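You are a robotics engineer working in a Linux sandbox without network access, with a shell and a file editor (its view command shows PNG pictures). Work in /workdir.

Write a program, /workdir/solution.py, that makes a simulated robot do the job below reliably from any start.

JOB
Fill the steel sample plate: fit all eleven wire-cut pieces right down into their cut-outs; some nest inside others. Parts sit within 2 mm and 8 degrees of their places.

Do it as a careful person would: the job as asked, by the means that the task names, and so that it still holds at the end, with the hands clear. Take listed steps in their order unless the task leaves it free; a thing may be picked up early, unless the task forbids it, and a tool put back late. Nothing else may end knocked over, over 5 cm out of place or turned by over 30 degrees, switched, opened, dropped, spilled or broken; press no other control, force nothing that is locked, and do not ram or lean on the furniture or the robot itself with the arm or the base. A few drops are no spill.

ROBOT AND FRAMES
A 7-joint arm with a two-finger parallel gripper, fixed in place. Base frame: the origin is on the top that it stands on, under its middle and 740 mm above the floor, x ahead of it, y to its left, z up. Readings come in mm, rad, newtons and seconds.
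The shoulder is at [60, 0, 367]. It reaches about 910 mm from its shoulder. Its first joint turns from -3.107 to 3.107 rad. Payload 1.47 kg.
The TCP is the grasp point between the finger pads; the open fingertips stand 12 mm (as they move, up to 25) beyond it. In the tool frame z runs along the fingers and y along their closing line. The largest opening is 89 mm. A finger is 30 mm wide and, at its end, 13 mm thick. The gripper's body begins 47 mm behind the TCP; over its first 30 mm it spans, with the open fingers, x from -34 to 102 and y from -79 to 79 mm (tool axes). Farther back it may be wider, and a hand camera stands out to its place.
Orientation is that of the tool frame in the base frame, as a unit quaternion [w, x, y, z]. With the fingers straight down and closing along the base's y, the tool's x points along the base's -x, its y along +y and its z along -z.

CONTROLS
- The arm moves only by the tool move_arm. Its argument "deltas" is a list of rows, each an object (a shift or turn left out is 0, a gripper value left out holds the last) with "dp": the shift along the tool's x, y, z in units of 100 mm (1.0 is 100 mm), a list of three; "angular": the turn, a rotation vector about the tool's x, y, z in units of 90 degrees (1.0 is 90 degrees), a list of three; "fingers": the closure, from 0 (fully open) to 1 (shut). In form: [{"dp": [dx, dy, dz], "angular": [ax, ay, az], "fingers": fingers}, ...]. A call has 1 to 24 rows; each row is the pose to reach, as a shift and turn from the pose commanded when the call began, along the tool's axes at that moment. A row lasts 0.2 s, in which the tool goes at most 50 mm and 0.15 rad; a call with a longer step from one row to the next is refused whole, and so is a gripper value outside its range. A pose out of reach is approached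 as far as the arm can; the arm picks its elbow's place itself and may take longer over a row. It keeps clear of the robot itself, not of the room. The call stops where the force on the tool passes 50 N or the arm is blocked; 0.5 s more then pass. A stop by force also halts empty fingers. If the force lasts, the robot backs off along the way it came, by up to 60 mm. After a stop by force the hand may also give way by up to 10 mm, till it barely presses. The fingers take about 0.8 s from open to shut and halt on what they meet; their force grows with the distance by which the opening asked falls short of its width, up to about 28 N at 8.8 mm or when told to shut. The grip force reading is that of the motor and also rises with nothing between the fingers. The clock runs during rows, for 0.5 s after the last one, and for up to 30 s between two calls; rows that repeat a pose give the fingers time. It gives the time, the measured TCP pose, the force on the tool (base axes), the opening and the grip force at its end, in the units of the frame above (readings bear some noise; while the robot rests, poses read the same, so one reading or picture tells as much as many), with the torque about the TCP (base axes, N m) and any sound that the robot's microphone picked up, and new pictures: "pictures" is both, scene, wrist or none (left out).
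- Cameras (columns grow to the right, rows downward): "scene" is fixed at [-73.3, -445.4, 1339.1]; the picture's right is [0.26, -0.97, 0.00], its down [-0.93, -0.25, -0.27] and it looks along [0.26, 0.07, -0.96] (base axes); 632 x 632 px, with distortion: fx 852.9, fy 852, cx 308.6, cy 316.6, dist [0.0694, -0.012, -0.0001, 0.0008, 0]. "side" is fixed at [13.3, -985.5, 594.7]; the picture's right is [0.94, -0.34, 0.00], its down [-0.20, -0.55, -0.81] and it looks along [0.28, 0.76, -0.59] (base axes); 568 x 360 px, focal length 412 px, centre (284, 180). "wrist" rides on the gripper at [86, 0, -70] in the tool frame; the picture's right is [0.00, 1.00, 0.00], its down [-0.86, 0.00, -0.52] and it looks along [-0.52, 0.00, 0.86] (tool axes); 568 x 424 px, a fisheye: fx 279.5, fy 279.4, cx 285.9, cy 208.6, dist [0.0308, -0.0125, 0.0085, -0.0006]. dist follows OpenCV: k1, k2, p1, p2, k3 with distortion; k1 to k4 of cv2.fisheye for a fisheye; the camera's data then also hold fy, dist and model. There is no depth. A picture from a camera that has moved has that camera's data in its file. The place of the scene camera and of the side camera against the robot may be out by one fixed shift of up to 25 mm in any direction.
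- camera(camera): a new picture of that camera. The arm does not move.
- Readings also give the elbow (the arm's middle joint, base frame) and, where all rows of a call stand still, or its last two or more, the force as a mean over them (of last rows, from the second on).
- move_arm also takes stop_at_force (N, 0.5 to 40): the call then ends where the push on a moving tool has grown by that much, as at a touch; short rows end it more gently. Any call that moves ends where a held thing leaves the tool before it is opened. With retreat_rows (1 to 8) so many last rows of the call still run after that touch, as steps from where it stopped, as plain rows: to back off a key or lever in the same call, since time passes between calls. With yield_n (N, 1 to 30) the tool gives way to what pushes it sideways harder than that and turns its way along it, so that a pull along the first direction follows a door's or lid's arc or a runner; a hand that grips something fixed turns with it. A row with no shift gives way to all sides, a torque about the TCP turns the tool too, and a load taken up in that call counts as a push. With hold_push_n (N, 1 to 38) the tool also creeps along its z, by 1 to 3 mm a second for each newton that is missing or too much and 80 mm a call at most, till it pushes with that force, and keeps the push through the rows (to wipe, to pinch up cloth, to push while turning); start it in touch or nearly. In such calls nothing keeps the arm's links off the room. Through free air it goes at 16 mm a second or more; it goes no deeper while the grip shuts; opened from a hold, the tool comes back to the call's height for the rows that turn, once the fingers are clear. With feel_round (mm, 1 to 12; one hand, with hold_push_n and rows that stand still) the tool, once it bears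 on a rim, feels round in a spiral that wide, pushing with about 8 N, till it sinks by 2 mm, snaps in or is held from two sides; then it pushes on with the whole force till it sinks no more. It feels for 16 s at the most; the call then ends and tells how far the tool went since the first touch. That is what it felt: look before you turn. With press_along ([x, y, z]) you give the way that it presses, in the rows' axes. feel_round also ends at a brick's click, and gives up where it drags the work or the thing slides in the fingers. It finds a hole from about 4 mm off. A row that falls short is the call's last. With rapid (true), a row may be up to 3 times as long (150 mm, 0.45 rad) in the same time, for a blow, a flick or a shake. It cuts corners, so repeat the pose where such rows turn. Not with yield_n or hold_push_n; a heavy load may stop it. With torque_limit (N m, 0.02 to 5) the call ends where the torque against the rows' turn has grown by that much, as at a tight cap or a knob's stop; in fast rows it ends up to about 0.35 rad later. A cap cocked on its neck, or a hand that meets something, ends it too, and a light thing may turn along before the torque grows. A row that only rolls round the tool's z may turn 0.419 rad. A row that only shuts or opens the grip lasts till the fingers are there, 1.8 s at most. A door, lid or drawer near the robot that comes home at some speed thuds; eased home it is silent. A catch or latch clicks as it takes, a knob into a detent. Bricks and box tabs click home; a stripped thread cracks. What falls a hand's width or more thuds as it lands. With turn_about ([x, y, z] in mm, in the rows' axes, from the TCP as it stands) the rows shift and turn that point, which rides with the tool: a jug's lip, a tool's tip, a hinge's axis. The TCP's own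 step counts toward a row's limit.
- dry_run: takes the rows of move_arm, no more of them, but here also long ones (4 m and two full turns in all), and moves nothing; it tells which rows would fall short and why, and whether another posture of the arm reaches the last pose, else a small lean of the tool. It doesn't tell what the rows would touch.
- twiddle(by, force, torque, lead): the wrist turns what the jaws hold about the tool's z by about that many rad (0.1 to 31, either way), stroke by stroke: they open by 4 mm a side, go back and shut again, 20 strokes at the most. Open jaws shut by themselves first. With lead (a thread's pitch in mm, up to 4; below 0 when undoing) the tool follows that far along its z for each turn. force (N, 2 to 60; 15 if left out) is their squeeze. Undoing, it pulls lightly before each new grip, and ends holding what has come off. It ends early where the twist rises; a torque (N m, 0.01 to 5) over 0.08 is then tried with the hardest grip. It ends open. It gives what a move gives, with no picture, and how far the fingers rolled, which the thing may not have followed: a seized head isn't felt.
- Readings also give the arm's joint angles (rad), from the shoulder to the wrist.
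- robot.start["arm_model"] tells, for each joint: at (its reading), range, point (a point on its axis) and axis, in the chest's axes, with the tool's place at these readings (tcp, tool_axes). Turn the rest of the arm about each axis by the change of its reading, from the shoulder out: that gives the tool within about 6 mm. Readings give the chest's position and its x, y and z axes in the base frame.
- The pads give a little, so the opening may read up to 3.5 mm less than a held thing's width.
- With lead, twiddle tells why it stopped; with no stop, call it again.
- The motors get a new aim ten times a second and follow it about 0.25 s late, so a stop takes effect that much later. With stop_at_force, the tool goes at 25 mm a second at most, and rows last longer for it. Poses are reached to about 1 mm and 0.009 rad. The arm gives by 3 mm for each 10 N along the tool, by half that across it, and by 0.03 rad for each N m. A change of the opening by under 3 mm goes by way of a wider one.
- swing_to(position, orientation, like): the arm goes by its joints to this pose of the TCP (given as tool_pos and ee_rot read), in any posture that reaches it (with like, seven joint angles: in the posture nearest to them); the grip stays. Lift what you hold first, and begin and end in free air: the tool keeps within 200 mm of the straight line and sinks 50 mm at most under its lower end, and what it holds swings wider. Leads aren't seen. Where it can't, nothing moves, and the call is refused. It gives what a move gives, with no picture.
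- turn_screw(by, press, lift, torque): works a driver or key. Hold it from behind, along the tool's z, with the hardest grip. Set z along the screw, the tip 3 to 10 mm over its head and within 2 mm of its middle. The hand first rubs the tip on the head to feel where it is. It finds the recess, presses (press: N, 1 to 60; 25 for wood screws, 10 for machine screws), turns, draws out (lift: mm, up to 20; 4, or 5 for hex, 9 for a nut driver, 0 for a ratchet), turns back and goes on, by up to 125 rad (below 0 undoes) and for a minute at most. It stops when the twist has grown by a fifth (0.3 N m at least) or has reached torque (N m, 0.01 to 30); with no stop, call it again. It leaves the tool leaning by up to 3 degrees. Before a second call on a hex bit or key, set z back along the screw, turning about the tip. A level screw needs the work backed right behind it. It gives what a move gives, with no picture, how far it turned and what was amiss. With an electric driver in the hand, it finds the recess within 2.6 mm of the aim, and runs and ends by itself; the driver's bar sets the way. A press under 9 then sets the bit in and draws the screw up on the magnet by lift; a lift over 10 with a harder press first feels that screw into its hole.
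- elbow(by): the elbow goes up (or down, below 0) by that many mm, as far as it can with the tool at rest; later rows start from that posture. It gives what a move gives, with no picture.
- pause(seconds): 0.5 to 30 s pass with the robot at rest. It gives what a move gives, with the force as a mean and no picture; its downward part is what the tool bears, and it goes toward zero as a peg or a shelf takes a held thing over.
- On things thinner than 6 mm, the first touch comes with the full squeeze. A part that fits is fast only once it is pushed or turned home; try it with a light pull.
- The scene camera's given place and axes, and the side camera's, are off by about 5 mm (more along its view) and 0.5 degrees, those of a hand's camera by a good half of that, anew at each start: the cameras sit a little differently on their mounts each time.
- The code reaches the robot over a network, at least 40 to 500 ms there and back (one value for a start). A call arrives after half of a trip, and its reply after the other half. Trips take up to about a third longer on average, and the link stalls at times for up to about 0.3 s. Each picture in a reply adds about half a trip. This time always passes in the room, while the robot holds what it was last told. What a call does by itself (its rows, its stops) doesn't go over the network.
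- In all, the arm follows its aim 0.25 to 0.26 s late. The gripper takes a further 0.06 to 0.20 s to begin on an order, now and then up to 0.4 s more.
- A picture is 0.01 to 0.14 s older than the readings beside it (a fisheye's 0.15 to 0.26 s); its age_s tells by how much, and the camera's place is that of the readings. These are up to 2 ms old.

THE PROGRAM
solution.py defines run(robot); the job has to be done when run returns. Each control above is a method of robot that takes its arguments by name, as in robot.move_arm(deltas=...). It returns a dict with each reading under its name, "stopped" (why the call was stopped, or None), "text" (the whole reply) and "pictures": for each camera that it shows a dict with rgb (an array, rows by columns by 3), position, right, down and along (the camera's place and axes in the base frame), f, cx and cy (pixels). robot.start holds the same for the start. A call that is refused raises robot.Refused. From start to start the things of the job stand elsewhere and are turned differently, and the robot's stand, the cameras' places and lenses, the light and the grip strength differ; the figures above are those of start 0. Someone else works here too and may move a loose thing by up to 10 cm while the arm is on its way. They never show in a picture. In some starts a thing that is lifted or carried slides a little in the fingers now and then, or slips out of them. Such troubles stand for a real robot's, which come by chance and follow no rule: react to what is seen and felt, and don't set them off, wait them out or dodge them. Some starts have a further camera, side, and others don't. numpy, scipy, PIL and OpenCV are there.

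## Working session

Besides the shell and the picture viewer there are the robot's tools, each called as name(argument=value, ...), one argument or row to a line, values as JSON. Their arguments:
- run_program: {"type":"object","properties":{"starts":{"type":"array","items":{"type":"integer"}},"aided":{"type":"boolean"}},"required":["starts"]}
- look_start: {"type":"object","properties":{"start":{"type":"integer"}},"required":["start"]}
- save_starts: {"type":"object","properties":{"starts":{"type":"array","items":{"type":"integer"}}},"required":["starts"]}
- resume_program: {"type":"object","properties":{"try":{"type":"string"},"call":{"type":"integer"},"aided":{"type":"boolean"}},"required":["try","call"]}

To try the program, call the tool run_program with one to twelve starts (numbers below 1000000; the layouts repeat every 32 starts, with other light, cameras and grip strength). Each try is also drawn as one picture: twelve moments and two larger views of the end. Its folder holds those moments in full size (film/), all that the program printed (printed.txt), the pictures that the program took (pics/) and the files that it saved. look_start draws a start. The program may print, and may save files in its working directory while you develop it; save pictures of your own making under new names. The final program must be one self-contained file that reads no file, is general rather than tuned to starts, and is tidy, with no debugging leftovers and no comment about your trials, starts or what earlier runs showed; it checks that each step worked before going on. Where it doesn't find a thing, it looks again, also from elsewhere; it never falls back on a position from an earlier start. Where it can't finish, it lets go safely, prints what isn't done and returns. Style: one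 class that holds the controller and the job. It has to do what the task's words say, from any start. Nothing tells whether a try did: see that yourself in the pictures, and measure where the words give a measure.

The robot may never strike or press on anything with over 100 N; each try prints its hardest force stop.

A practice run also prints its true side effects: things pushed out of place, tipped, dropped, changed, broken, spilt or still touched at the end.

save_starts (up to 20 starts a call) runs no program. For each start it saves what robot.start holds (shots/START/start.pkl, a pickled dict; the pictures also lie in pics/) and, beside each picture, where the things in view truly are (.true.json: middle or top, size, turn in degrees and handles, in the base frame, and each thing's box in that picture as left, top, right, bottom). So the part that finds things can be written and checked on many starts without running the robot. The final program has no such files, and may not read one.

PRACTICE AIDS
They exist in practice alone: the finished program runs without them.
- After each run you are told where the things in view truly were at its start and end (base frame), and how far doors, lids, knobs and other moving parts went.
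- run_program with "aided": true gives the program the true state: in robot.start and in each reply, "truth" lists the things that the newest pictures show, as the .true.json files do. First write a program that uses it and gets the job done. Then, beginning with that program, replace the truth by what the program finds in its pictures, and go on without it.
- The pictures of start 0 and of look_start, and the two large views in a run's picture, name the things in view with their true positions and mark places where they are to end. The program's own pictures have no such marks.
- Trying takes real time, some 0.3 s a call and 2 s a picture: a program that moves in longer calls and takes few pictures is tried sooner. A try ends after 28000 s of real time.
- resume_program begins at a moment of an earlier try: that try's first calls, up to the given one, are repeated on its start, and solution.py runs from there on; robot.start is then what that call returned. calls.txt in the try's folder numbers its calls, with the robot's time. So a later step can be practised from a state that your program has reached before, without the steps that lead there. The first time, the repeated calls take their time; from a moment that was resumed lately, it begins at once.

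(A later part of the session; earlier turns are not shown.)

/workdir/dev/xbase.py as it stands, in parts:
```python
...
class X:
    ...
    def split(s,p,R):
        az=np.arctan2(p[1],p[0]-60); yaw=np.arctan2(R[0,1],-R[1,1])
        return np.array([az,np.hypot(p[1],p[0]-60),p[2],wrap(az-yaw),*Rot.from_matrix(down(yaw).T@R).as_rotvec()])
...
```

```bash
cd /workdir; sed 's/  */ /g; s/stopped in row [0-9]*: the force on the tool chan.*/*/' runs/011_start20/exp.txt | cut -c1-200 | head -120
```

```text
 plate [-0.33 -0.03] -0.10 grasp [ 0.01 -0.17 -0. ]
gear A off [-0.32 -0.35] 0.4 IN [ 0.43 -0.27 0.1 ] r[0.01 0.1 0.23] F[-1.1, -1.6, 5.0] T[0.05, 0.07, -0.01] None
 plate [ 0.1 -0.09] 0.05 grasp [ 0.01 -0.01 -0. ]
gear B off [-0. 0.49] -0.3 rim [0.54 0.04 9.69] r[ 0.01 0.1 -0.29] F[0.8, 0.0, -1.5] T[0.03, -0.01, 0.0] *
 -> B IN 4.7s [ 0.34 -0.24 0.09] r[ 0.05 -0.12 -0.4 ] F[-0.5, -0.6, 9.7] T[-0.13, 0.09, 0.04] None | chest axes: [[1.0, 0.0, 0.0001], [0.0, 1.0, 0.0001], [-0.0001, -0.0001, 1.0]]
 plate [-0.11 -0. ] -0.03 grasp [-0.12 -0.03 -0. ]
gear C off [-0.53 -0.1 ] 0.3 rim [-1.52 -1.26 10.17] r[-0.4 0.37 0.08] F[0.1, -0.5, -2.2] T[-0.01, 0.0, -0.01] *
 -> C IN 4.2s [ 0.02 -0.51 0.06] r[-0.06 -0.14 0.08] F[-0.4, -1.8, 7.8] T[-0.02, -0.09, -0.04] None | chest axes: [[1.0, 0.0, 0.0001], [0.0, 1.0, 0.0001], [-0.0001, -0.0001, 1.0]]
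 plate [-0.08 0.16] 0.01 grasp [-0.06 -0. -0. ]
gear D off [ 0.56 -0.2 ] -0.2 rim [ 0.1 -0.17 9.07] r[-0.11 0.08 0.07] F[0.1, 1.1, -2.0] T[0.03, 0.02, 0.03] *
 -> D IN 19.6s [-0.08 -0.39 -0.24] r[-0.15 -0.86 -0.26] F[3.1, -4.6, 9.0] T[0.06, -0.03, 0.01] None | chest axes: [[1.0, 0.0, 0.0001], [0.0, 1.0, 0.0001], [-0.0001, -0.0001, 1.0]]
 plate [-0.15 0.15] -0.02 grasp [-0.21 -0.02 -0. ]
gear A off [0.84 0.05] 0.3 rim [ 1.29 -0.01 9.62] r[-0.13 -0.39 -0.02] F[0.8, 0.1, -1.3] T[-0.01, -0.02, -0.03] *
 plate [0.1 0.04] 0.06 grasp [-0.08 0.03 -0. ]
gear B off [ 0.11 -0.22] 0.0 IN [-0.37 -0.82 0.12] r[-0.02 0.22 -0.08] F[1.3, -0.2, -2.0] T[0.01, -0.01, -0.01] *
 plate [0.15 0.01] 0.00 grasp [-0.03 0.01 -0. ]
gear C off [0.56 0.12] 0.1 rim [0.26 0.51 9.62] r[ 0.28 -0.08 0.28] F[0.5, 0.2, -1.7] T[0.02, 0.02, -0.02] *
 -> C rim 4.8s [1.18 1.63 9.42] r[ 0.1 -0.35 0.28] F[-2.3, -2.1, 8.2] T[-0.18, -0.05, -0.02] None | chest axes: [[1.0, 0.0, 0.0001], [0.0, 1.0, 0.0001], [-0.0001, -0.0001, 1.0]]
 plate [ 0.17 -0.2 ] -0.04 grasp [-0.04 0.01 -0. ]
gear D off [-0.4 -0.52] 0.0 IN [-0.5 -0.91 -0.41] r[ 0.12 0.13 -0.27] F[-0.1, 0.7, -1.8] T[0.02, 0.04, 0.02] *
 plate [-0.23 0.17] 0.01 grasp [-0.02 0. -0. ]
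gear A off [-0.43 0.59] -0.2 rim [ 0.35 -0.45 8.21] r[-0.44 0.01 -0.16] F[-0.5, -0.9, -2.2] T[-0.04, 0.09, 0.01] *
 plate [-0.1 0.04] 0.04 grasp [-0.01 0.02 -0. ]
gear B off [ 0.2 -0.33] -0.0 rim [-0.25 -0.47 8.7 ] r[ 0.1 0.24 -0.21] F[-0.5, 0.2, -1.8] T[0.0, -0.01, 0.02] *
 -> B IN 4.7s [-0.24 -0.3 -0.51] r[ 0.03 -0.01 -0.09] F[0.2, -1.3, 9.4] T[0.12, 0.15, 0.0] None | chest axes: [[1.0, 0.0, 0.0001], [0.0, 1.0, 0.0001], [-0.0001, -0.0001, 1.0]]
 plate [ 0.2 -0.1] -0.02 grasp [-0.05 -0.02 -0. ]
gear C off [0. 0.16] -0.1 IN [-0.38 -0.93 -0.39] r[-0.15 0.31 -0.07] F[1.3, 0.4, -1.9] T[0.02, -0.04, -0.01] *
 plate [-0.22 0.26] 0.01 grasp [ 0.01 0. -0. ]
gear D off [0.08 0.35] 0.1 rim [-0.47 -0.54 9.14] r[ 0.03 -0.01 -0.08] F[1.5, -0.4, -2.1] T[0.01, -0.03, -0.01] *
 -> D IN 19.9s [-0.06 -0.69 -0.66] r[-0.04 -0.26 0.97] F[2.8, -1.9, 8.5] T[-0.06, 0.11, -0.22] None | chest axes: [[1.0, 0.0, 0.0001], [0.0, 1.0, 0.0001], [-0.0001, -0.0001, 1.0]]
 plate [-0.1 0.12] 0.02 grasp [-0.13 0.03 -0. ]
gear D off [ 0.69 -0.05] 0.1 rim [ 0.57 -0.39 9.36] r[ 0.1 0.24 -0.11] F[0.4, 0.0, -1.3] T[-0.02, -0.01, 0.0] *
 -> D IN 4.9s [-0.44 -0.92 -0.54] r[-0.17 -0.17 0.14] F[-0.3, 0.6, -1.9] T[0.01, 0.0, -0.01] stopped in row 3: it sank and bears again, or is h | stopped in row 3: it sank and bears again, or is held 
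 plate [0.42 0.09] 0.07 grasp [-0.23 -0.23 -0. ]
star A off [ 0.04 -0.31] 0.1 rim [0.28 0.12 9.26] r[0.09 0.43 0.02] F[-1.3, -0.9, -0.1] T[-0.01, 0.08, -0.02] *
 plate [-0.03 -0.07] 0.02 grasp [-0.01 0.03 -0. ]
star B off [ 0.66 -0.9 ] -0.3 rim [ 1.4 -0.51 9.96] r[-0.04 -0.37 -0.01] F[0.1, -0.1, 0.3] T[-0.01, 0.0, -0.01] *
 -> B rim 4.6s [ 1.9 -0.11 9.96] r[-0.04 -0.37 -0.01] F[-0.1, -0.5, 10.4] T[-0.08, -0.03, -0.01] None | chest axes: [[1.0, 0.0, 0.0001], [0.0, 1.0, 0.0001], [-0.0001, -0.0001, 1.0]]
 plate [-0.07 0.12] -0.05 grasp [-0.02 -0. -0. ]
star C off [-0.11 -0.17] -0.1 rim [ 0.26 -0.31 9.4 ] r[-0.17 -0.18 -0.37] F[-0.1, -0.4, 0.8] T[-0.03, 0.06, 0.0] *
 -> C IN 4.4s [ 0.09 -0.4 0.11] r[-0.15 -0.02 -0.37] F[-3.8, -3.9, 8.2] T[-0.06, 0.12, 0.05] None | chest axes: [[1.0, 0.0, 0.0001], [0.0, 1.0, 0.0001], [-0.0001, -0.0001, 1.0]]
 plate [0.13 0.12] -0.01 grasp [-0.11 -0.02 -0. ]
star D off [ 0.52 -0.02] 0.0 rim [-0.08 -0.43 8.63] r[0.04 0.11 0.05] F[0.0, -1.2, -1.0] T[-0.01, 0.02, 0.04] *
 -> D IN 4.4s [-0.76 -0.99 0.03] r[-0.08 -0.12 0.21] F[0.1, 0.7, 1.0] T[0.01, 0.0, 0.01] stopped in row 3: it sank and bears again, or is h | stopped in row 3: it sank and bears again, or is held from
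 plate [ 0.37 -0.11] 0.02 grasp [ 0.07 -0.03 -0. ]
star A off [ 0.11 -0.05] 0.7 rim [0.12 0.29 9.18] r[-0.24 -0.09 0.44] F[-1.1, 0.0, 0.5] T[0.01, 0.09, 0.02] *
 plate [-0.37 0.12] 0.01 grasp [-0.04 0.05 -0. ]
star B off [ 0.38 -0.37] -0.1 IN [-0.26 -0.52 0.02] r[ 0.2 0.09 -0.15] F[-0.2, -1.0, 0.5] T[-0.07, 0.0, 0.0] *
 plate [-0.15 0.16] 0.00 grasp [ 0.02 0.01 -0. ]
star C off [-0.1 -0.1] 0.0 IN [ 0.08 -0.45 0.12] r[-0.03 0.2 0.01] F[0.7, -0.1, 0.3] T[0.0, 0.0, 0.06] *
 plate [0.17 0.03] 0.02 grasp [-0.01 0.03 -0. ]
star D off [-0.62 0.06] 0.5 IN [-0.43 -0.75 0.01] r[-0.15 -0.02 0.4 ] F[1.6, -0.4, 0.5] T[0.04, -0.03, -0.01] *
 plate [-0.12 -0.22] -0.03 grasp [-0. -0.03 -0. ]
star A off [0.58 0.16] -0.1 rim [0.83 1.16 9.95] r[ 0.33 -0.1 -0.14] F[0.3, 0.4, -0.5] T[0.03, -0.02, -0.01] *
 plate [-0.02 -0.08] 0.03 grasp [ 0.02 -0. -0. ]
star B off [-0.37 0.06] 0.1 IN [-0.68 -0.64 0.05] r[ 0.1 0.02 -0.01] F[0.2, -0.4, -0.4] T[-0.03, -0.01, 0.04] *
 plate [0.04 0.41] -0.02 grasp [-0. -0.01 -0. ]
star C off [ 0.21 -0.26] -0.0 rim [ 0.04 -0.57 8.85] r[-0.4 -0.07 0. ] F[0.3, 0.0, -0.1] T[0.04, 0.01, 0.01] *
 -> C rim 4.8s [-0. -0.5 8.66] r[-0.47 0.03 0. ] F[-2.4, -5.0, 8.6] T[-0.08, 0.15, 0.04] None | chest axes: [[1.0, 0.0, 0.0001], [0.0, 1.0, 0.0001], [-0.0001, -0.0001, 1.0]]
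 plate [ 0.1 -0.21] -0.00 grasp [-0.04 -0.01 -0. ]
star D off [-0.17 0.02] -0.2 rim [0.35 0.2 9.3 ] r[0.04 0.11 0.01] F[0.5, 0.0, -0.3] T[0.03, 0.0, -0.02] *
 -> D IN 4.8s [-0.19 -0.28 -0.01] r[0.1 0.02 0.17] F[0.5, -0.4, 1.1] T[-0.05, 0.0, 0.0] stopped in row 3: it sank and bears again, or is h | stopped in row 3: it sank and bears again, or is held from 
 plate [0.1 0.09] 0.02 grasp [-0.03 0.03 -0. ]
star D off [ 0.53 -0.67] 0.2 rim [ 0.2 -0.13 9.09] r[-0.4 -0.07 0.08] F[-0.3, -0.5, 0.3] T[-0.01, -0.01, -0.01] *
 -> D IN 5.0s [-0.46 -0.71 -0.16] r[ 0.08 -0.14 0.15] F[-0.4, 0.4, 1.0] T[-0.03, 0.02, 0.01] stopped in row 3: it sank and bears again, or is h | stopped in row 3: it sank and bears again, or is held 
 plate [-0.1 -0.11] -0.01 grasp [-0.57 0.12 3.31]
flatted disc A off [-0.56 -0.17] 0.4 IN [-0.37 -0.27 -0.16] r[-0.11 -0.17 0.16] F[-3.0, -3.3, 8.5] T[-0.14, -0.01, 0.0] None
flatted disc it doesn't sit in the fingers as it was gripped
 plate [-0.33 0.39] -0.17 grasp [ 0.62 -0.22 -0. ]
square block A off [ 0.72 -0.43] -0.0 IN [ 0.48 -0.88 0.17] r[-0.23 0.02 0.1 ] F[-1.1, 0.7, 1.1] T[0.0, -0.02, -0.03] *
 plate [-0.03 0.05] -0.01 grasp [-0.01 0. -0. ]
square block B off [-0.19 -0.82] -0.2 IN [ 0.74 -0.82 0.41] r[ 0.34 -0.1 -0.34] F[0.7, 0.7, -0.4] T[-0.03, 0.05, 0.02] *
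 plate [ 0.01 -0.1 ] 0.02 grasp [-0. 0. -0.]
square block C off [0.43 0.18] -0.1 rim [ 1.07 -0.09 9.48] r[-0.23 0.24 -0.25] F[0.0, -0.4, 0.3] T[-0.02, 0.0, 0.01] *
 -> C rim 4.5s [0.47 0.21 8.68] r[-0.23 0.24 -0.25] F[-3.4, -6.1, 10.3] T[0.02, 0.01, 0.01] None | chest axes: [[1.0, 0.0, 0.0001], [0.0, 1.0, 0.0001], [-0.0001, -0.0001, 1.0]]
 plate [-0.1 0.4] -0.12 grasp [-0.01 0.02 -0. ]
square block D off [0.65 0.73] 0.1 rim [ 0.01 1.69 10.13] r[ 0.11 -0.21 0.44] F[-0.3, 0.1, 0.6] T[-0.02, 0.03, 0.0] *
 -> D IN 5.9s [ 0.01 -0.89 -0.07] r[-0.34 -0.21 0.55] F[0.8, -1.2, 0.2] T[0.03, -0.05, 0.02] stopped in row 3: it sank and bears again, or is h | stopped in row 3: it sank and bears again, or is held 
 plate [ 0.22 -0.5 ] 0.17 grasp [ 0. -0.01 -0. ]
square block A off [0.03 0.04] 0.3 IN [ 0.21 -0.5 0.06] r[-0. -0.21 0.39] F[-1.9, -2.4, 9.1] T[-0.11, -0.05, -0.03] None
 plate [-0.28 0.39] -0.12 grasp [-0.02 -0.01 -0. ]
square block B off [-0.42 0.5 ] 0.2 rim [0.47 0.12 8.78] r[-0. -0.1 0.05] F[-0.4, -1.4, -1.4] T[0.01, 0.04, -0.03] *
 -> B IN 4.6s [ 0.41 -0.58 -0.12] r[-0. -0.21 0.28] F[-0.1, -1.3, 10.4] T[0.09, 0.12, -0.13] None | chest axes: [[1.0, 0.0, 0.0001], [0.0, 1.0, 0.0001], [-0.0001, -0.0001, 1.0]]
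 plate [ 0.03 -0.18] 0.04 grasp [-0.05 0.01 -0. ]
square block C off [-0.74 0.18] 0.3 rim [ 0.03 -0.24 8.61] r[-0.11 -0.1 0.35] F[0.1, -1.0, -0.5] T[0.02, -0.03, -0.01] *
 -> C rim 4.7s [0.08 0.05 8.62] r[ 0.11 -0.21 0.24] F[-0.5, -4.8, 9.1] T[0.05, -0.08, -0.07] None | chest axes: [[1.0, 0.0, 0.0001], [0.0, 1.0, 0.0001], [-0.0001, -0.0001, 1.0]]
 plate [0.15 0.29] -0.04 grasp [-0.01 0. -0. ]
square block D off [-0.05 0.12] -0.4 rim [-0.18 -0.24 8.46] r[-0.34 0.36 -0.41] F[0.4, -1.9, 1.5] T[-0.06, 0.02, 0.02] *
 -> D IN 4.8s [ 0.01 -0.95 -0.33] r[-0.11 -0.1 -0.29] F[0.4, 0.6, 1.1] T[-0.02, -0.04, -0.01] stopped in row 3: it sank and bears again, or is h | stopped in row 3: it sank and bears again, or is held
 plate [ 0.09 -0.07] 0.01 grasp [-0.14 0.01 -0. ]
square block A off [-0.5 0.18] -0.1 IN [-0.21 -0.28 -0.24] r[-0.11 -0.1 -0.19] F[-1.0, -6.4, 6.3] T[0.0, -0.02, 0.09] None
 plate [ 0.07 -0.19] -0.01 grasp [ 0.01 0.01 -0. ]
square block B off [ 0.05 -0.32] 0.8 rim [ 0.68 -1.11 9.05] r[-0.12 -0.1 0.74] F[-0.8, 0.1, 0.2] T[-0.03, -0.01, 0.02] *
 -> B IN 4.8s [ 0.08 -0.56 -0.25] r[-0. -0.1 0.74] F[0.3, 1.0, 9.0] T[-0.14, 0.08, -0.07] None | chest axes: [[1.0, 0.0, 0.0001], [0.0, 1.0, 0.0001], [-0.0001, -0.0001, 1.0]]
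 plate [-0.18 0.02] 0.06 grasp [ 0. -0.02 -0. ]
square block C off [0.36 0.02] -0.1 IN [ 0.07 -0.25 -0.32] r[ 0. 0.02 -0.35] F[-0.4, -0.7, 0.8] T[-0.03, -0.01, -0.01] *
 plate [0.16 0.27] -0.00 grasp [-0.01 0.01 -0. ]
square block D off [-0.43 -0.13] 0.1 IN [-0.22 -0.43 -0.26] r[-0. -0.1 0.23] F[-0.2, -0.8, 0.5] T[-0.02, 0.02, -0.01] *
 plate [-0.07 -0.16] -0.02 grasp [-0.01 -0.01 -0. ]
square block D off [-0.03 -0.86] 0.3 IN [ 0.16 -1.01 -0.35] r[-0. -0.1 0.25] F[-0.3, 0.2, 0.2] T[-0.02, 0.01, -0.04] *
```

```bash
cd /workdir; python3 - <<'E'
import re,glob,numpy as np,collections
R=collections.defaultdict(list)
def vec(s): return np.array([float(x) for x in s.split()])
for f in sorted(glob.glob('runs/011_*/exp.txt')):
    L=open(f).read().split('\n'); ins=collections.defaultdict(list)
    for l in L:
        m=re.match(r'(.*?) ([ABCD]) off .* (IN |rim) \[(.*?)\]',l)
        if m:
            name=m[1]; R['direct15' if m[2]=='A' else 'direct6'].append(m[3]=='IN '); z0=vec(m[4])[2]
            if m[3]=='IN ': ins[name].append(vec(m[4]))
            continue
        m=re.match(r'   -> ([BCD]) (IN |rim) (\S+)s \[(.*?)\]',l)
        if m:
            R[m[1]].append(m[2]=='IN '); R[m[1]+(' flat' if z0>9.8 else ' chamfer')].append(m[2]=='IN ')
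            if m[1]=='D': R['Dlong'].append(float(m[3])>15)
            if m[2]=='IN ': ins[name].append(vec(m[4]))
            else: print(f[5:16],name,z0,l[:130])
        elif l and 'plate' not in l: print(f,l)
    for n,v in ins.items(): print(f[5:16],n,len(v),np.round(np.mean(v,0),2),np.round(np.std(v,0),2))
for k,v in sorted(R.items()): print(k,sum(v),len(v))
E
```

```text
011_start1/ star 10.25    -> B rim 4.3s [1.12 0.67 9.9 ] r[ 0.09 -0.49 -0.05] F[1.9, -0.1, 6.8] T[-0.03, -0.08, -0.03] None | chest axes: [[1.0, 0.0, 0.0
011_start1/ flatted disc 9.83    -> B rim 4.5s [1.63 1.03 9.65] r[ 0.17 -0.49  0.25] F[-0.5, -1.0, 8.9] T[0.04, -0.1, 0.0] None | chest axes: [[1.0, 0.0, 0.0001
runs/011_start1/exp.txt flatted disc it doesn't sit in the fingers as it was gripped
011_start1/ gear 12 [-0.22  0.18 -0.23] [0.16 0.33 0.59]
011_start1/ star 11 [-0.11  0.17  0.68] [0.76 0.28 0.71]
011_start1/ square block 13 [-0.64 -0.02 -0.08] [0.21 0.27 0.23]
011_start20 gear 9.62    -> C rim 4.8s [1.18 1.63 9.42] r[ 0.1  -0.35  0.28] F[-2.3, -2.1, 8.2] T[-0.18, -0.05, -0.02] None | chest axes: [[1.0, 0.0, 0.
011_start20 star 9.96    -> B rim 4.6s [ 1.9  -0.11  9.96] r[-0.04 -0.37 -0.01] F[-0.1, -0.5, 10.4] T[-0.08, -0.03, -0.01] None | chest axes: [[1.0, 0.0
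011_start20 star 8.85    -> C rim 4.8s [-0.   -0.5   8.66] r[-0.47  0.03  0.  ] F[-2.4, -5.0, 8.6] T[-0.08, 0.15, 0.04] None | chest axes: [[1.0, 0.0, 0
runs/011_start20/exp.txt flatted disc it doesn't sit in the fingers as it was gripped
011_start20 square block 9.48    -> C rim 4.5s [0.47 0.21 8.68] r[-0.23  0.24 -0.25] F[-3.4, -6.1, 10.3] T[0.02, 0.01, 0.01] None | chest axes: [[1.0, 0.0, 0.00
011_start20 square block 8.61    -> C rim 4.7s [0.08 0.05 8.62] r[ 0.11 -0.21  0.24] F[-0.5, -4.8, 9.1] T[0.05, -0.08, -0.07] None | chest axes: [[1.0, 0.0, 0.0
011_start20 gear 10 [-0.13 -0.6  -0.24] [0.3  0.27 0.29]
011_start20 star 8 [-0.33 -0.59  0.02] [0.3  0.21 0.08]
011_start20 flatted disc 1 [-0.37 -0.27 -0.16] [0. 0. 0.]
011_start20 square block 11 [ 0.16 -0.65 -0.12] [0.28 0.26 0.23]
011_start28 gear 8.96    -> B rim 4.1s [1.19 1.26 8.66] r[ 0.09 -0.27 -0.14] F[0.4, 0.1, 7.5] T[0.06, 0.07, 0.02] None | chest axes: [[1.0, 0.0, 0.0001]
011_start28 square block 9.73    -> B rim 4.0s [2.02 0.18 9.22] r[-0.12 -0.84 -0.28] F[-1.3, 2.5, 11.2] T[0.02, -0.1, 0.01] None | chest axes: [[1.0, 0.0, 0.000
011_start28 gear 11 [-0.48  0.27 -0.38] [0.22 0.23 0.36]
011_start28 star 11 [-1.11  0.38 -0.55] [0.39 0.17 0.39]
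011_start28 square block 11 [-0.1   0.09  0.19] [0.41 0.24 0.44]
runs/011_start7/exp.txt gear it slipped out of the fingers
011_start7/ star 9.22    -> B rim 4.2s [-0.08 -0.04  8.9 ] r[-0.03 -0.93  0.05] F[0.8, -0.7, 7.8] T[-0.07, -0.1, 0.04] None | chest axes: [[1.0, 0.0, 0.
runs/011_start7/exp.txt flatted disc it doesn't sit in the fingers as it was gripped
011_start7/ star 10 [-1.18 -0.4  -0.64] [0.66 0.29 0.71]
011_start7/ square block 12 [-0.65 -0.11 -0.23] [0.24 0.34 0.39]
B 13 19
B chamfer 13 16
B flat 0 3
C 9 13
C chamfer 7 11
C flat 2 2
D 28 28
D chamfer 23 23
D flat 5 5
Dlong 5 28
direct15 20 35
direct6 51 111
```

```bash
cd /workdir; for s in 0 4 11; do echo == $s; grep -B4 -A7 "slipped\|wasn't found" runs/010_start$s/trace.txt | sed 's/  */ /g' | cut -c1-190; done | head -150; grep -h "PLAN\|picked" runs/010_*/trace.txt | sed 's/  */ /g' | awk '/PLAN/{n=$4" "$5" "$6" "$7} /picked/{print n, $5}' | sort | uniq -c | awk '{printf "%s; ", $0}' | sed 's/  */ /g'
```

```text
== 0
578 867 note round pin [ 338.36 -180.26 31. ] yaw 37 tilt 0.0 truth [338.0, -182.0, 31.0] yaw -50.0 tilt 0
578 867 note hexagon [ 213.38 -126.05 26.58] yaw 54 tilt 1.8 truth [213.0, -127.0, 26.0] yaw 112.0 tilt 0
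578 867 note flatted disc [ 318.18 -518.54 20.43] yaw 95 tilt 3.2 truth [314.0, -518.0, 21.0] yaw 99.0 tilt 0
578 867 recognise 6 astray {'cross', 'octagon sleeve', 'fir tree root'}
578 867 !! fir tree root: it wasn't found
579 899 seek fir tree root
620 949 note hexagon [ 213.88 -126.75 26. ] yaw 51 tilt 0.0 truth [213.0, -127.0, 26.0] yaw 112.0 tilt 0
620 949 note flatted disc [ 317.76 -516.99 21. ] yaw 98 tilt 0.0 truth [314.0, -518.0, 21.0] yaw 99.0 tilt 0
620 949 note octagon sleeve [ 178.96 -522.07 26. ] yaw 48 tilt 0.0 truth [178.0, -521.0, 26.0] yaw -85.0 tilt 0
620 949 note round pin [ 338.71 -181.52 31. ] yaw 7 tilt 0.0 truth [338.0, -182.0, 31.0] yaw -50.0 tilt 0
620 949 note fir tree root [ 253.53 -659.2 10.54] yaw -82 tilt 88.6 truth [252.0, -659.0, 11.0] yaw 9.0 tilt 90
620 949 note cross [ 374.67 -109. 25.1 ] yaw -116 tilt 6.6 truth [373.0, -111.0, 26.0] yaw 157.0 tilt 0
--
894 1383 PLAN flatted disc seat w22.0 play 8 pick tilt 0 roll 0.3 -> tilt 0 roll 0.9 goal [ 373.92 -254.93 29. ] yaw 90 tilt 0.0
902 1394 move_arm {'stop_at_force': 6} 11 z 48.9 F [-0.1, 0.0, -0.6] w 30.1 None
904 1397 picked w 16.7 F 2.4 [ 317.95 -517.86 21. ] yaw 98 tilt 0.0
905 1398 move_arm {} 11 z 103.5 F [0.8, 0.2, -0.4] w 0.1 stopped in row 2: the held thing left the tool; the commanded pose is now the measured one
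905 1398 !! flatted disc: it slipped out of the fingers
906 1400 seek flatted disc
919 1414 note flatted disc [ 309.31 -519.9 21. ] yaw 97 tilt 0.0 truth [306.0, -520.0, 21.0] yaw 98.0 tilt 0
919 1414 recognise ['flatted disc'] astray {'fir tree root'}
919 1414 PLAN flatted disc seat w22.0 play 8 pick tilt 0 roll 0.3 -> tilt 0 roll 0.9 goal [ 373.92 -254.93 29. ] yaw 90 tilt 0.0
927 1426 move_arm {'stop_at_force': 6} 11 z 47.5 F [0.4, 0.1, 0.2] w 30.2 None
929 1429 picked w 22.1 F 28.0 [ 309.06 -519.98 21. ] yaw 98 tilt 0.0
931 1435 move_arm {'stop_at_force': 6} 7 z 72.8 F [0.2, 0.1, -1.3] w 22.1 None
--
1001 1557 let go [ 311.29 -330.33 34.16] yaw 31 tilt 0.2 F [0.5, 0.4, 0.8]
1005 1560 seated hexagon True q0.63 [-0.05 -0.04 1.05] truth [311.0, -330.0, 34.0] yaw 90.0 tilt 0
1005 1560 PLAN cross seat w25.5 play 8 pick tilt 1 roll -0.7 -> tilt 0 roll -0.0 goal [ 309.95 -262.22 34. ] yaw -180 tilt 0.0
1013 1572 move_arm {'stop_at_force': 6} 8 z 58.3 F [-0.1, -0.3, 0.0] w 33.1 None
1015 1575 !! cross: it slipped out of the fingers
1016 1576 move_arm {} 2 z 113.2 F [0.3, 0.0, 0.1] w 0.2 stopped in row 1: the held thing left the tool; the commanded pose is now the measured one
1016 1576 !! n.py", line 1270, in run
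 PlateFiller(robot).fill()
 ~~~~~~~~~~~~~~~~~~~~~~~^^
 File "solution.py", line 1258, in fill
 self.work_on(name)
 ~~~~~~~~~~~~^^^^^^
== 4
283 464 PLAN flatted disc seat w22.0 play 8 pick tilt 0 roll -1.7 -> tilt 0 roll -1.1 goal [374.53 145.05 29. ] yaw 90 tilt 0.0
289 474 move_arm {'stop_at_force': 6} 11 z 48.6 F [0.3, -0.1, -0.3] w 30.0 None
291 477 picked w 22.0 F 23.6 [ 362.89 -197.08 21. ] yaw 64 tilt 0.0
292 480 move_arm {} 15 z 104.0 F [0.4, 0.6, 0.6] w 0.0 stopped in row 9: the held thing left the tool; the commanded pose is now the measured one
292 480 !! flatted disc: it slipped out of the fingers
293 481 seek flatted disc
304 495 note flatted disc [ 366.04 -139.57 21. ] yaw 67 tilt 0.0 truth [362.0, -138.0, 21.0] yaw 67.0 tilt 0
304 495 recognise ['flatted disc'] astray set()
304 495 PLAN flatted disc seat w22.0 play 8 pick tilt 0 roll -1.6 -> tilt 0 roll -1.1 goal [374.53 145.05 29. ] yaw 90 tilt 0.0
312 508 move_arm {'stop_at_force': 6} 11 z 47.9 F [0.6, -0.4, 0.5] w 29.9 None
314 511 picked w 21.8 F 23.7 [ 365.96 -139.49 21. ] yaw 68 tilt 0.0
316 516 move_arm {'stop_at_force': 6} 8 z 74.3 F [-0.5, -0.2, -1.6] w 21.8 None
== 11
333 523 PLAN fir tree root seat w32.0 play 8 pick tilt 0 roll -0.0 -> tilt 0 roll -2.2 goal [304.36 371.56 29. ] yaw 180 tilt 0.0
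341 534 move_arm {'stop_at_force': 6} 10 z 47.4 F [0.5, -0.2, -0.2] w 40.5 None
343 536 picked w 31.4 F 1.0 [476. 244.56 21. ] yaw 31 tilt 0.0
344 538 move_arm {} 20 z 100.5 F [0.5, 0.1, -1.4] w 0.1 stopped in row 2: the held thing left the tool; the commanded pose is now the measured one
344 538 !! fir tree root: it slipped out of the fingers
345 539 seek fir tree root
358 552 note fir tree root [503.32 248.6 20.75] yaw -172 tilt 90.2 truth [504.0, 249.0, 21.0] yaw 99.0 tilt 90
358 552 recognise ['fir tree root'] astray set()
373 572 note fir tree root [503.35 248.8 20.96] yaw -172 tilt 90.4 truth [504.0, 249.0, 21.0] yaw 99.0 tilt 90
373 572 PLAN fir tree root turn w22.0 play 8 pick tilt 3 roll -1.2 -> tilt 3 roll 0.8 goal [488.93 209.94 20.96] yaw 72 tilt 90.4
381 586 move_arm {'stop_at_force': 6} 13 z 41.2 F [-0.1, 0.2, -0.3] w 29.7 None
383 589 picked w 22.4 F 0.2 [503.2 249.51 20.96] yaw -172 tilt 90.4
384 590 move_arm {} 15 z 95.7 F [0.0, -0.4, -0.6] w 0.0 stopped in row 3: the held thing left the tool; the commanded pose is now the measured one
384 590 !! fir tree root: it slipped out of the fingers
385 591 seek fir tree root
400 606 note fir tree root [505.59 255.14 20.99] yaw -161 tilt 90.3 truth [506.0, 255.0, 21.0] yaw 110.0 tilt 90
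400 606 recognise ['fir tree root'] astray set()
415 632 note fir tree root [505.56 255.03 20.73] yaw -160 tilt 90.1 truth [506.0, 255.0, 21.0] yaw 110.0 tilt 90
415 632 PLAN fir tree root turn w22.0 play 8 pick tilt 3 roll -1.4 -> tilt 3 roll 0.8 goal [488.93 209.94 20.92] yaw 72 tilt 90.1
423 646 move_arm {'stop_at_force': 6} 13 z 41.1 F [0.5, 0.1, 0.3] w 30.0 None
425 648 picked w 22.0 F 22.0 [505.11 255.12 20.73] yaw -160 tilt 90.1
--
645 973 PLAN octagon sleeve seat w26.8 play 8 pick tilt 0 roll 0.2 -> tilt 0 roll -0.0 goal [397.28 309.44 34. ] yaw -0 tilt 0.0
653 985 move_arm {'stop_at_force': 6} 8 z 58.5 F [-0.4, -0.7, -1.3] w 35.0 None
655 988 picked w 27.1 F 21.8 [136.19 256.65 26. ] yaw 18 tilt 0.0
656 990 move_arm {} 11 z 111.9 F [0.6, -0.2, 1.0] w 0.2 stopped in row 10: the held thing left the tool; the commanded pose is now the measured one
656 990 !! octagon sleeve: it slipped out of the fingers
657 991 seek octagon sleeve
670 1004 note octagon sleeve [210.99 260.56 24.07] yaw 43 tilt 89.7 truth [212.0, 260.0, 24.0] yaw -46.0 tilt 90
670 1004 recognise ['octagon sleeve'] astray {'fir tree root'}
681 1046 note octagon sleeve [210.42 259.67 23.46] yaw 43 tilt 88.9 truth [212.0, 260.0, 24.0] yaw -46.0 tilt 90
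681 1046 PLAN octagon sleeve turn w26.8 play 8 pick tilt 1 roll 0.3 -> tilt 1 roll 0.0 goal [308.94 189.85 23.71] yaw 36 tilt 88.9
689 1062 move_arm {'stop_at_force': 6} 12 z 41.1 F [0.0, 0.7, -0.4] w 34.9 None
691 1065 picked w 26.6 F 21.8 [210.76 259.78 23.46] yaw 43 tilt 88.9
--
779 1196 recognise ['octagon sleeve'] astray {'fir tree root'}
790 1212 note octagon sleeve [308.48 189.84 23.43] yaw 37 tilt 89.8 truth [309.0, 190.0, 24.0] yaw -53.0 tilt 90
790 1212 PLAN octagon sleeve turn w26.8 play 8 pick tilt 0 roll -0.0 -> tilt 0 roll 0.0 goal [308.94 189.85 23.48] yaw 37 tilt 89.8
796 1223 move_arm {'stop_at_force': 6} 12 z 40.0 F [1.4, -1.3, 0.0] w 34.3 None
798 1226 !! octagon sleeve: it slipped out of the fingers
799 1227 move_arm {} 2 z 103.0 F [-0.5, 0.7, 0.4] w 0.1 stopped in row 2: the held thing left the tool; the commanded pose is now the measured one
799 1227 !! n.py", line 1270, in run
 PlateFiller(robot).fill()
 ~~~~~~~~~~~~~~~~~~~~~~~^^
 File "solution.py", line 1258, in fill
 self.work_on(name)
 ~~~~~~~~~~~~^^^^^^
 1 cross seat w25.5 play 25.5; 1 cross seat w25.5 play 25.6; 1 fir tree root seat 31.4; 2 fir tree root seat 31.9; 1 fir tree root stand 31.8; 1 fir tree root stand 32.1; 1 fir tree root turn 21.7; 2 fir tree root turn 21.9; 3 fir tree root turn 22.0; 1 fir tree root turn 22.1; 1 fir tree root turn 22.2; 1 fir tree root turn 22.3; 1 fir tree root turn 22.4; 1 flatted disc seat w22.0 16.7; 1 flatted disc seat w22.0 21.6; 2 flatted disc seat w22.0 21.8; 2 flatted disc seat w22.0 21.9; 3 flatted disc seat w22.0 22.0; 1 flatted disc seat w22.0 22.1; 1 gear seat w50.7 play 50.6; 2 gear seat w50.7 play 50.7; 1 gear seat w50.7 play 50.8; 5 gear seat w50.7 play 50.9; 2 gear seat w50.7 play 51.0; 2 hexagon seat w20.8 play 20.9; 1 hexagon seat w20.8 play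 21.3; 1 hexagon stand w20.8 play 21.2; 1 lobed cam seat w47.7 47.8; 1 lobed cam seat w47.7 47.9; 3 lobed cam seat w47.7 48.0; 1 lobed cam seat w47.7 48.1; 1 lobed cam stand w47.7 48.0; 1 lobed cam stand w47.7 48.1; 1 octagon sleeve seat w26.8 26.5; 2 octagon sleeve seat w26.8 26.7; 1 octagon sleeve seat w26.8 27.1; 1 octagon sleeve stand w26.8 26.5; 1 octagon sleeve turn w26.8 26.6; 1 octagon sleeve turn w26.8 26.7; 1 octagon sleeve turn w26.8 26.9; 1 round pin seat w13.9 13.9; 1 round pin seat w13.9 14.6; 1 square block seat w46.0 45.9; 1 square block seat w46.0 46.0; 2 square block seat w46.0 46.1; 1 square block seat w46.0 46.2; 1 star seat w32.4 play 32.2; 2 star seat w32.4 play 32.3; 1 star seat w32.4 play 32.4; 2 star seat w32.4 play 32.5; 1 star seat w32.4 play 32.8; 1 tee piece seat w29.0 28.8; 3 tee piece seat w29.0 28.9; 1 tee piece stand w30.0 29.9; 
```

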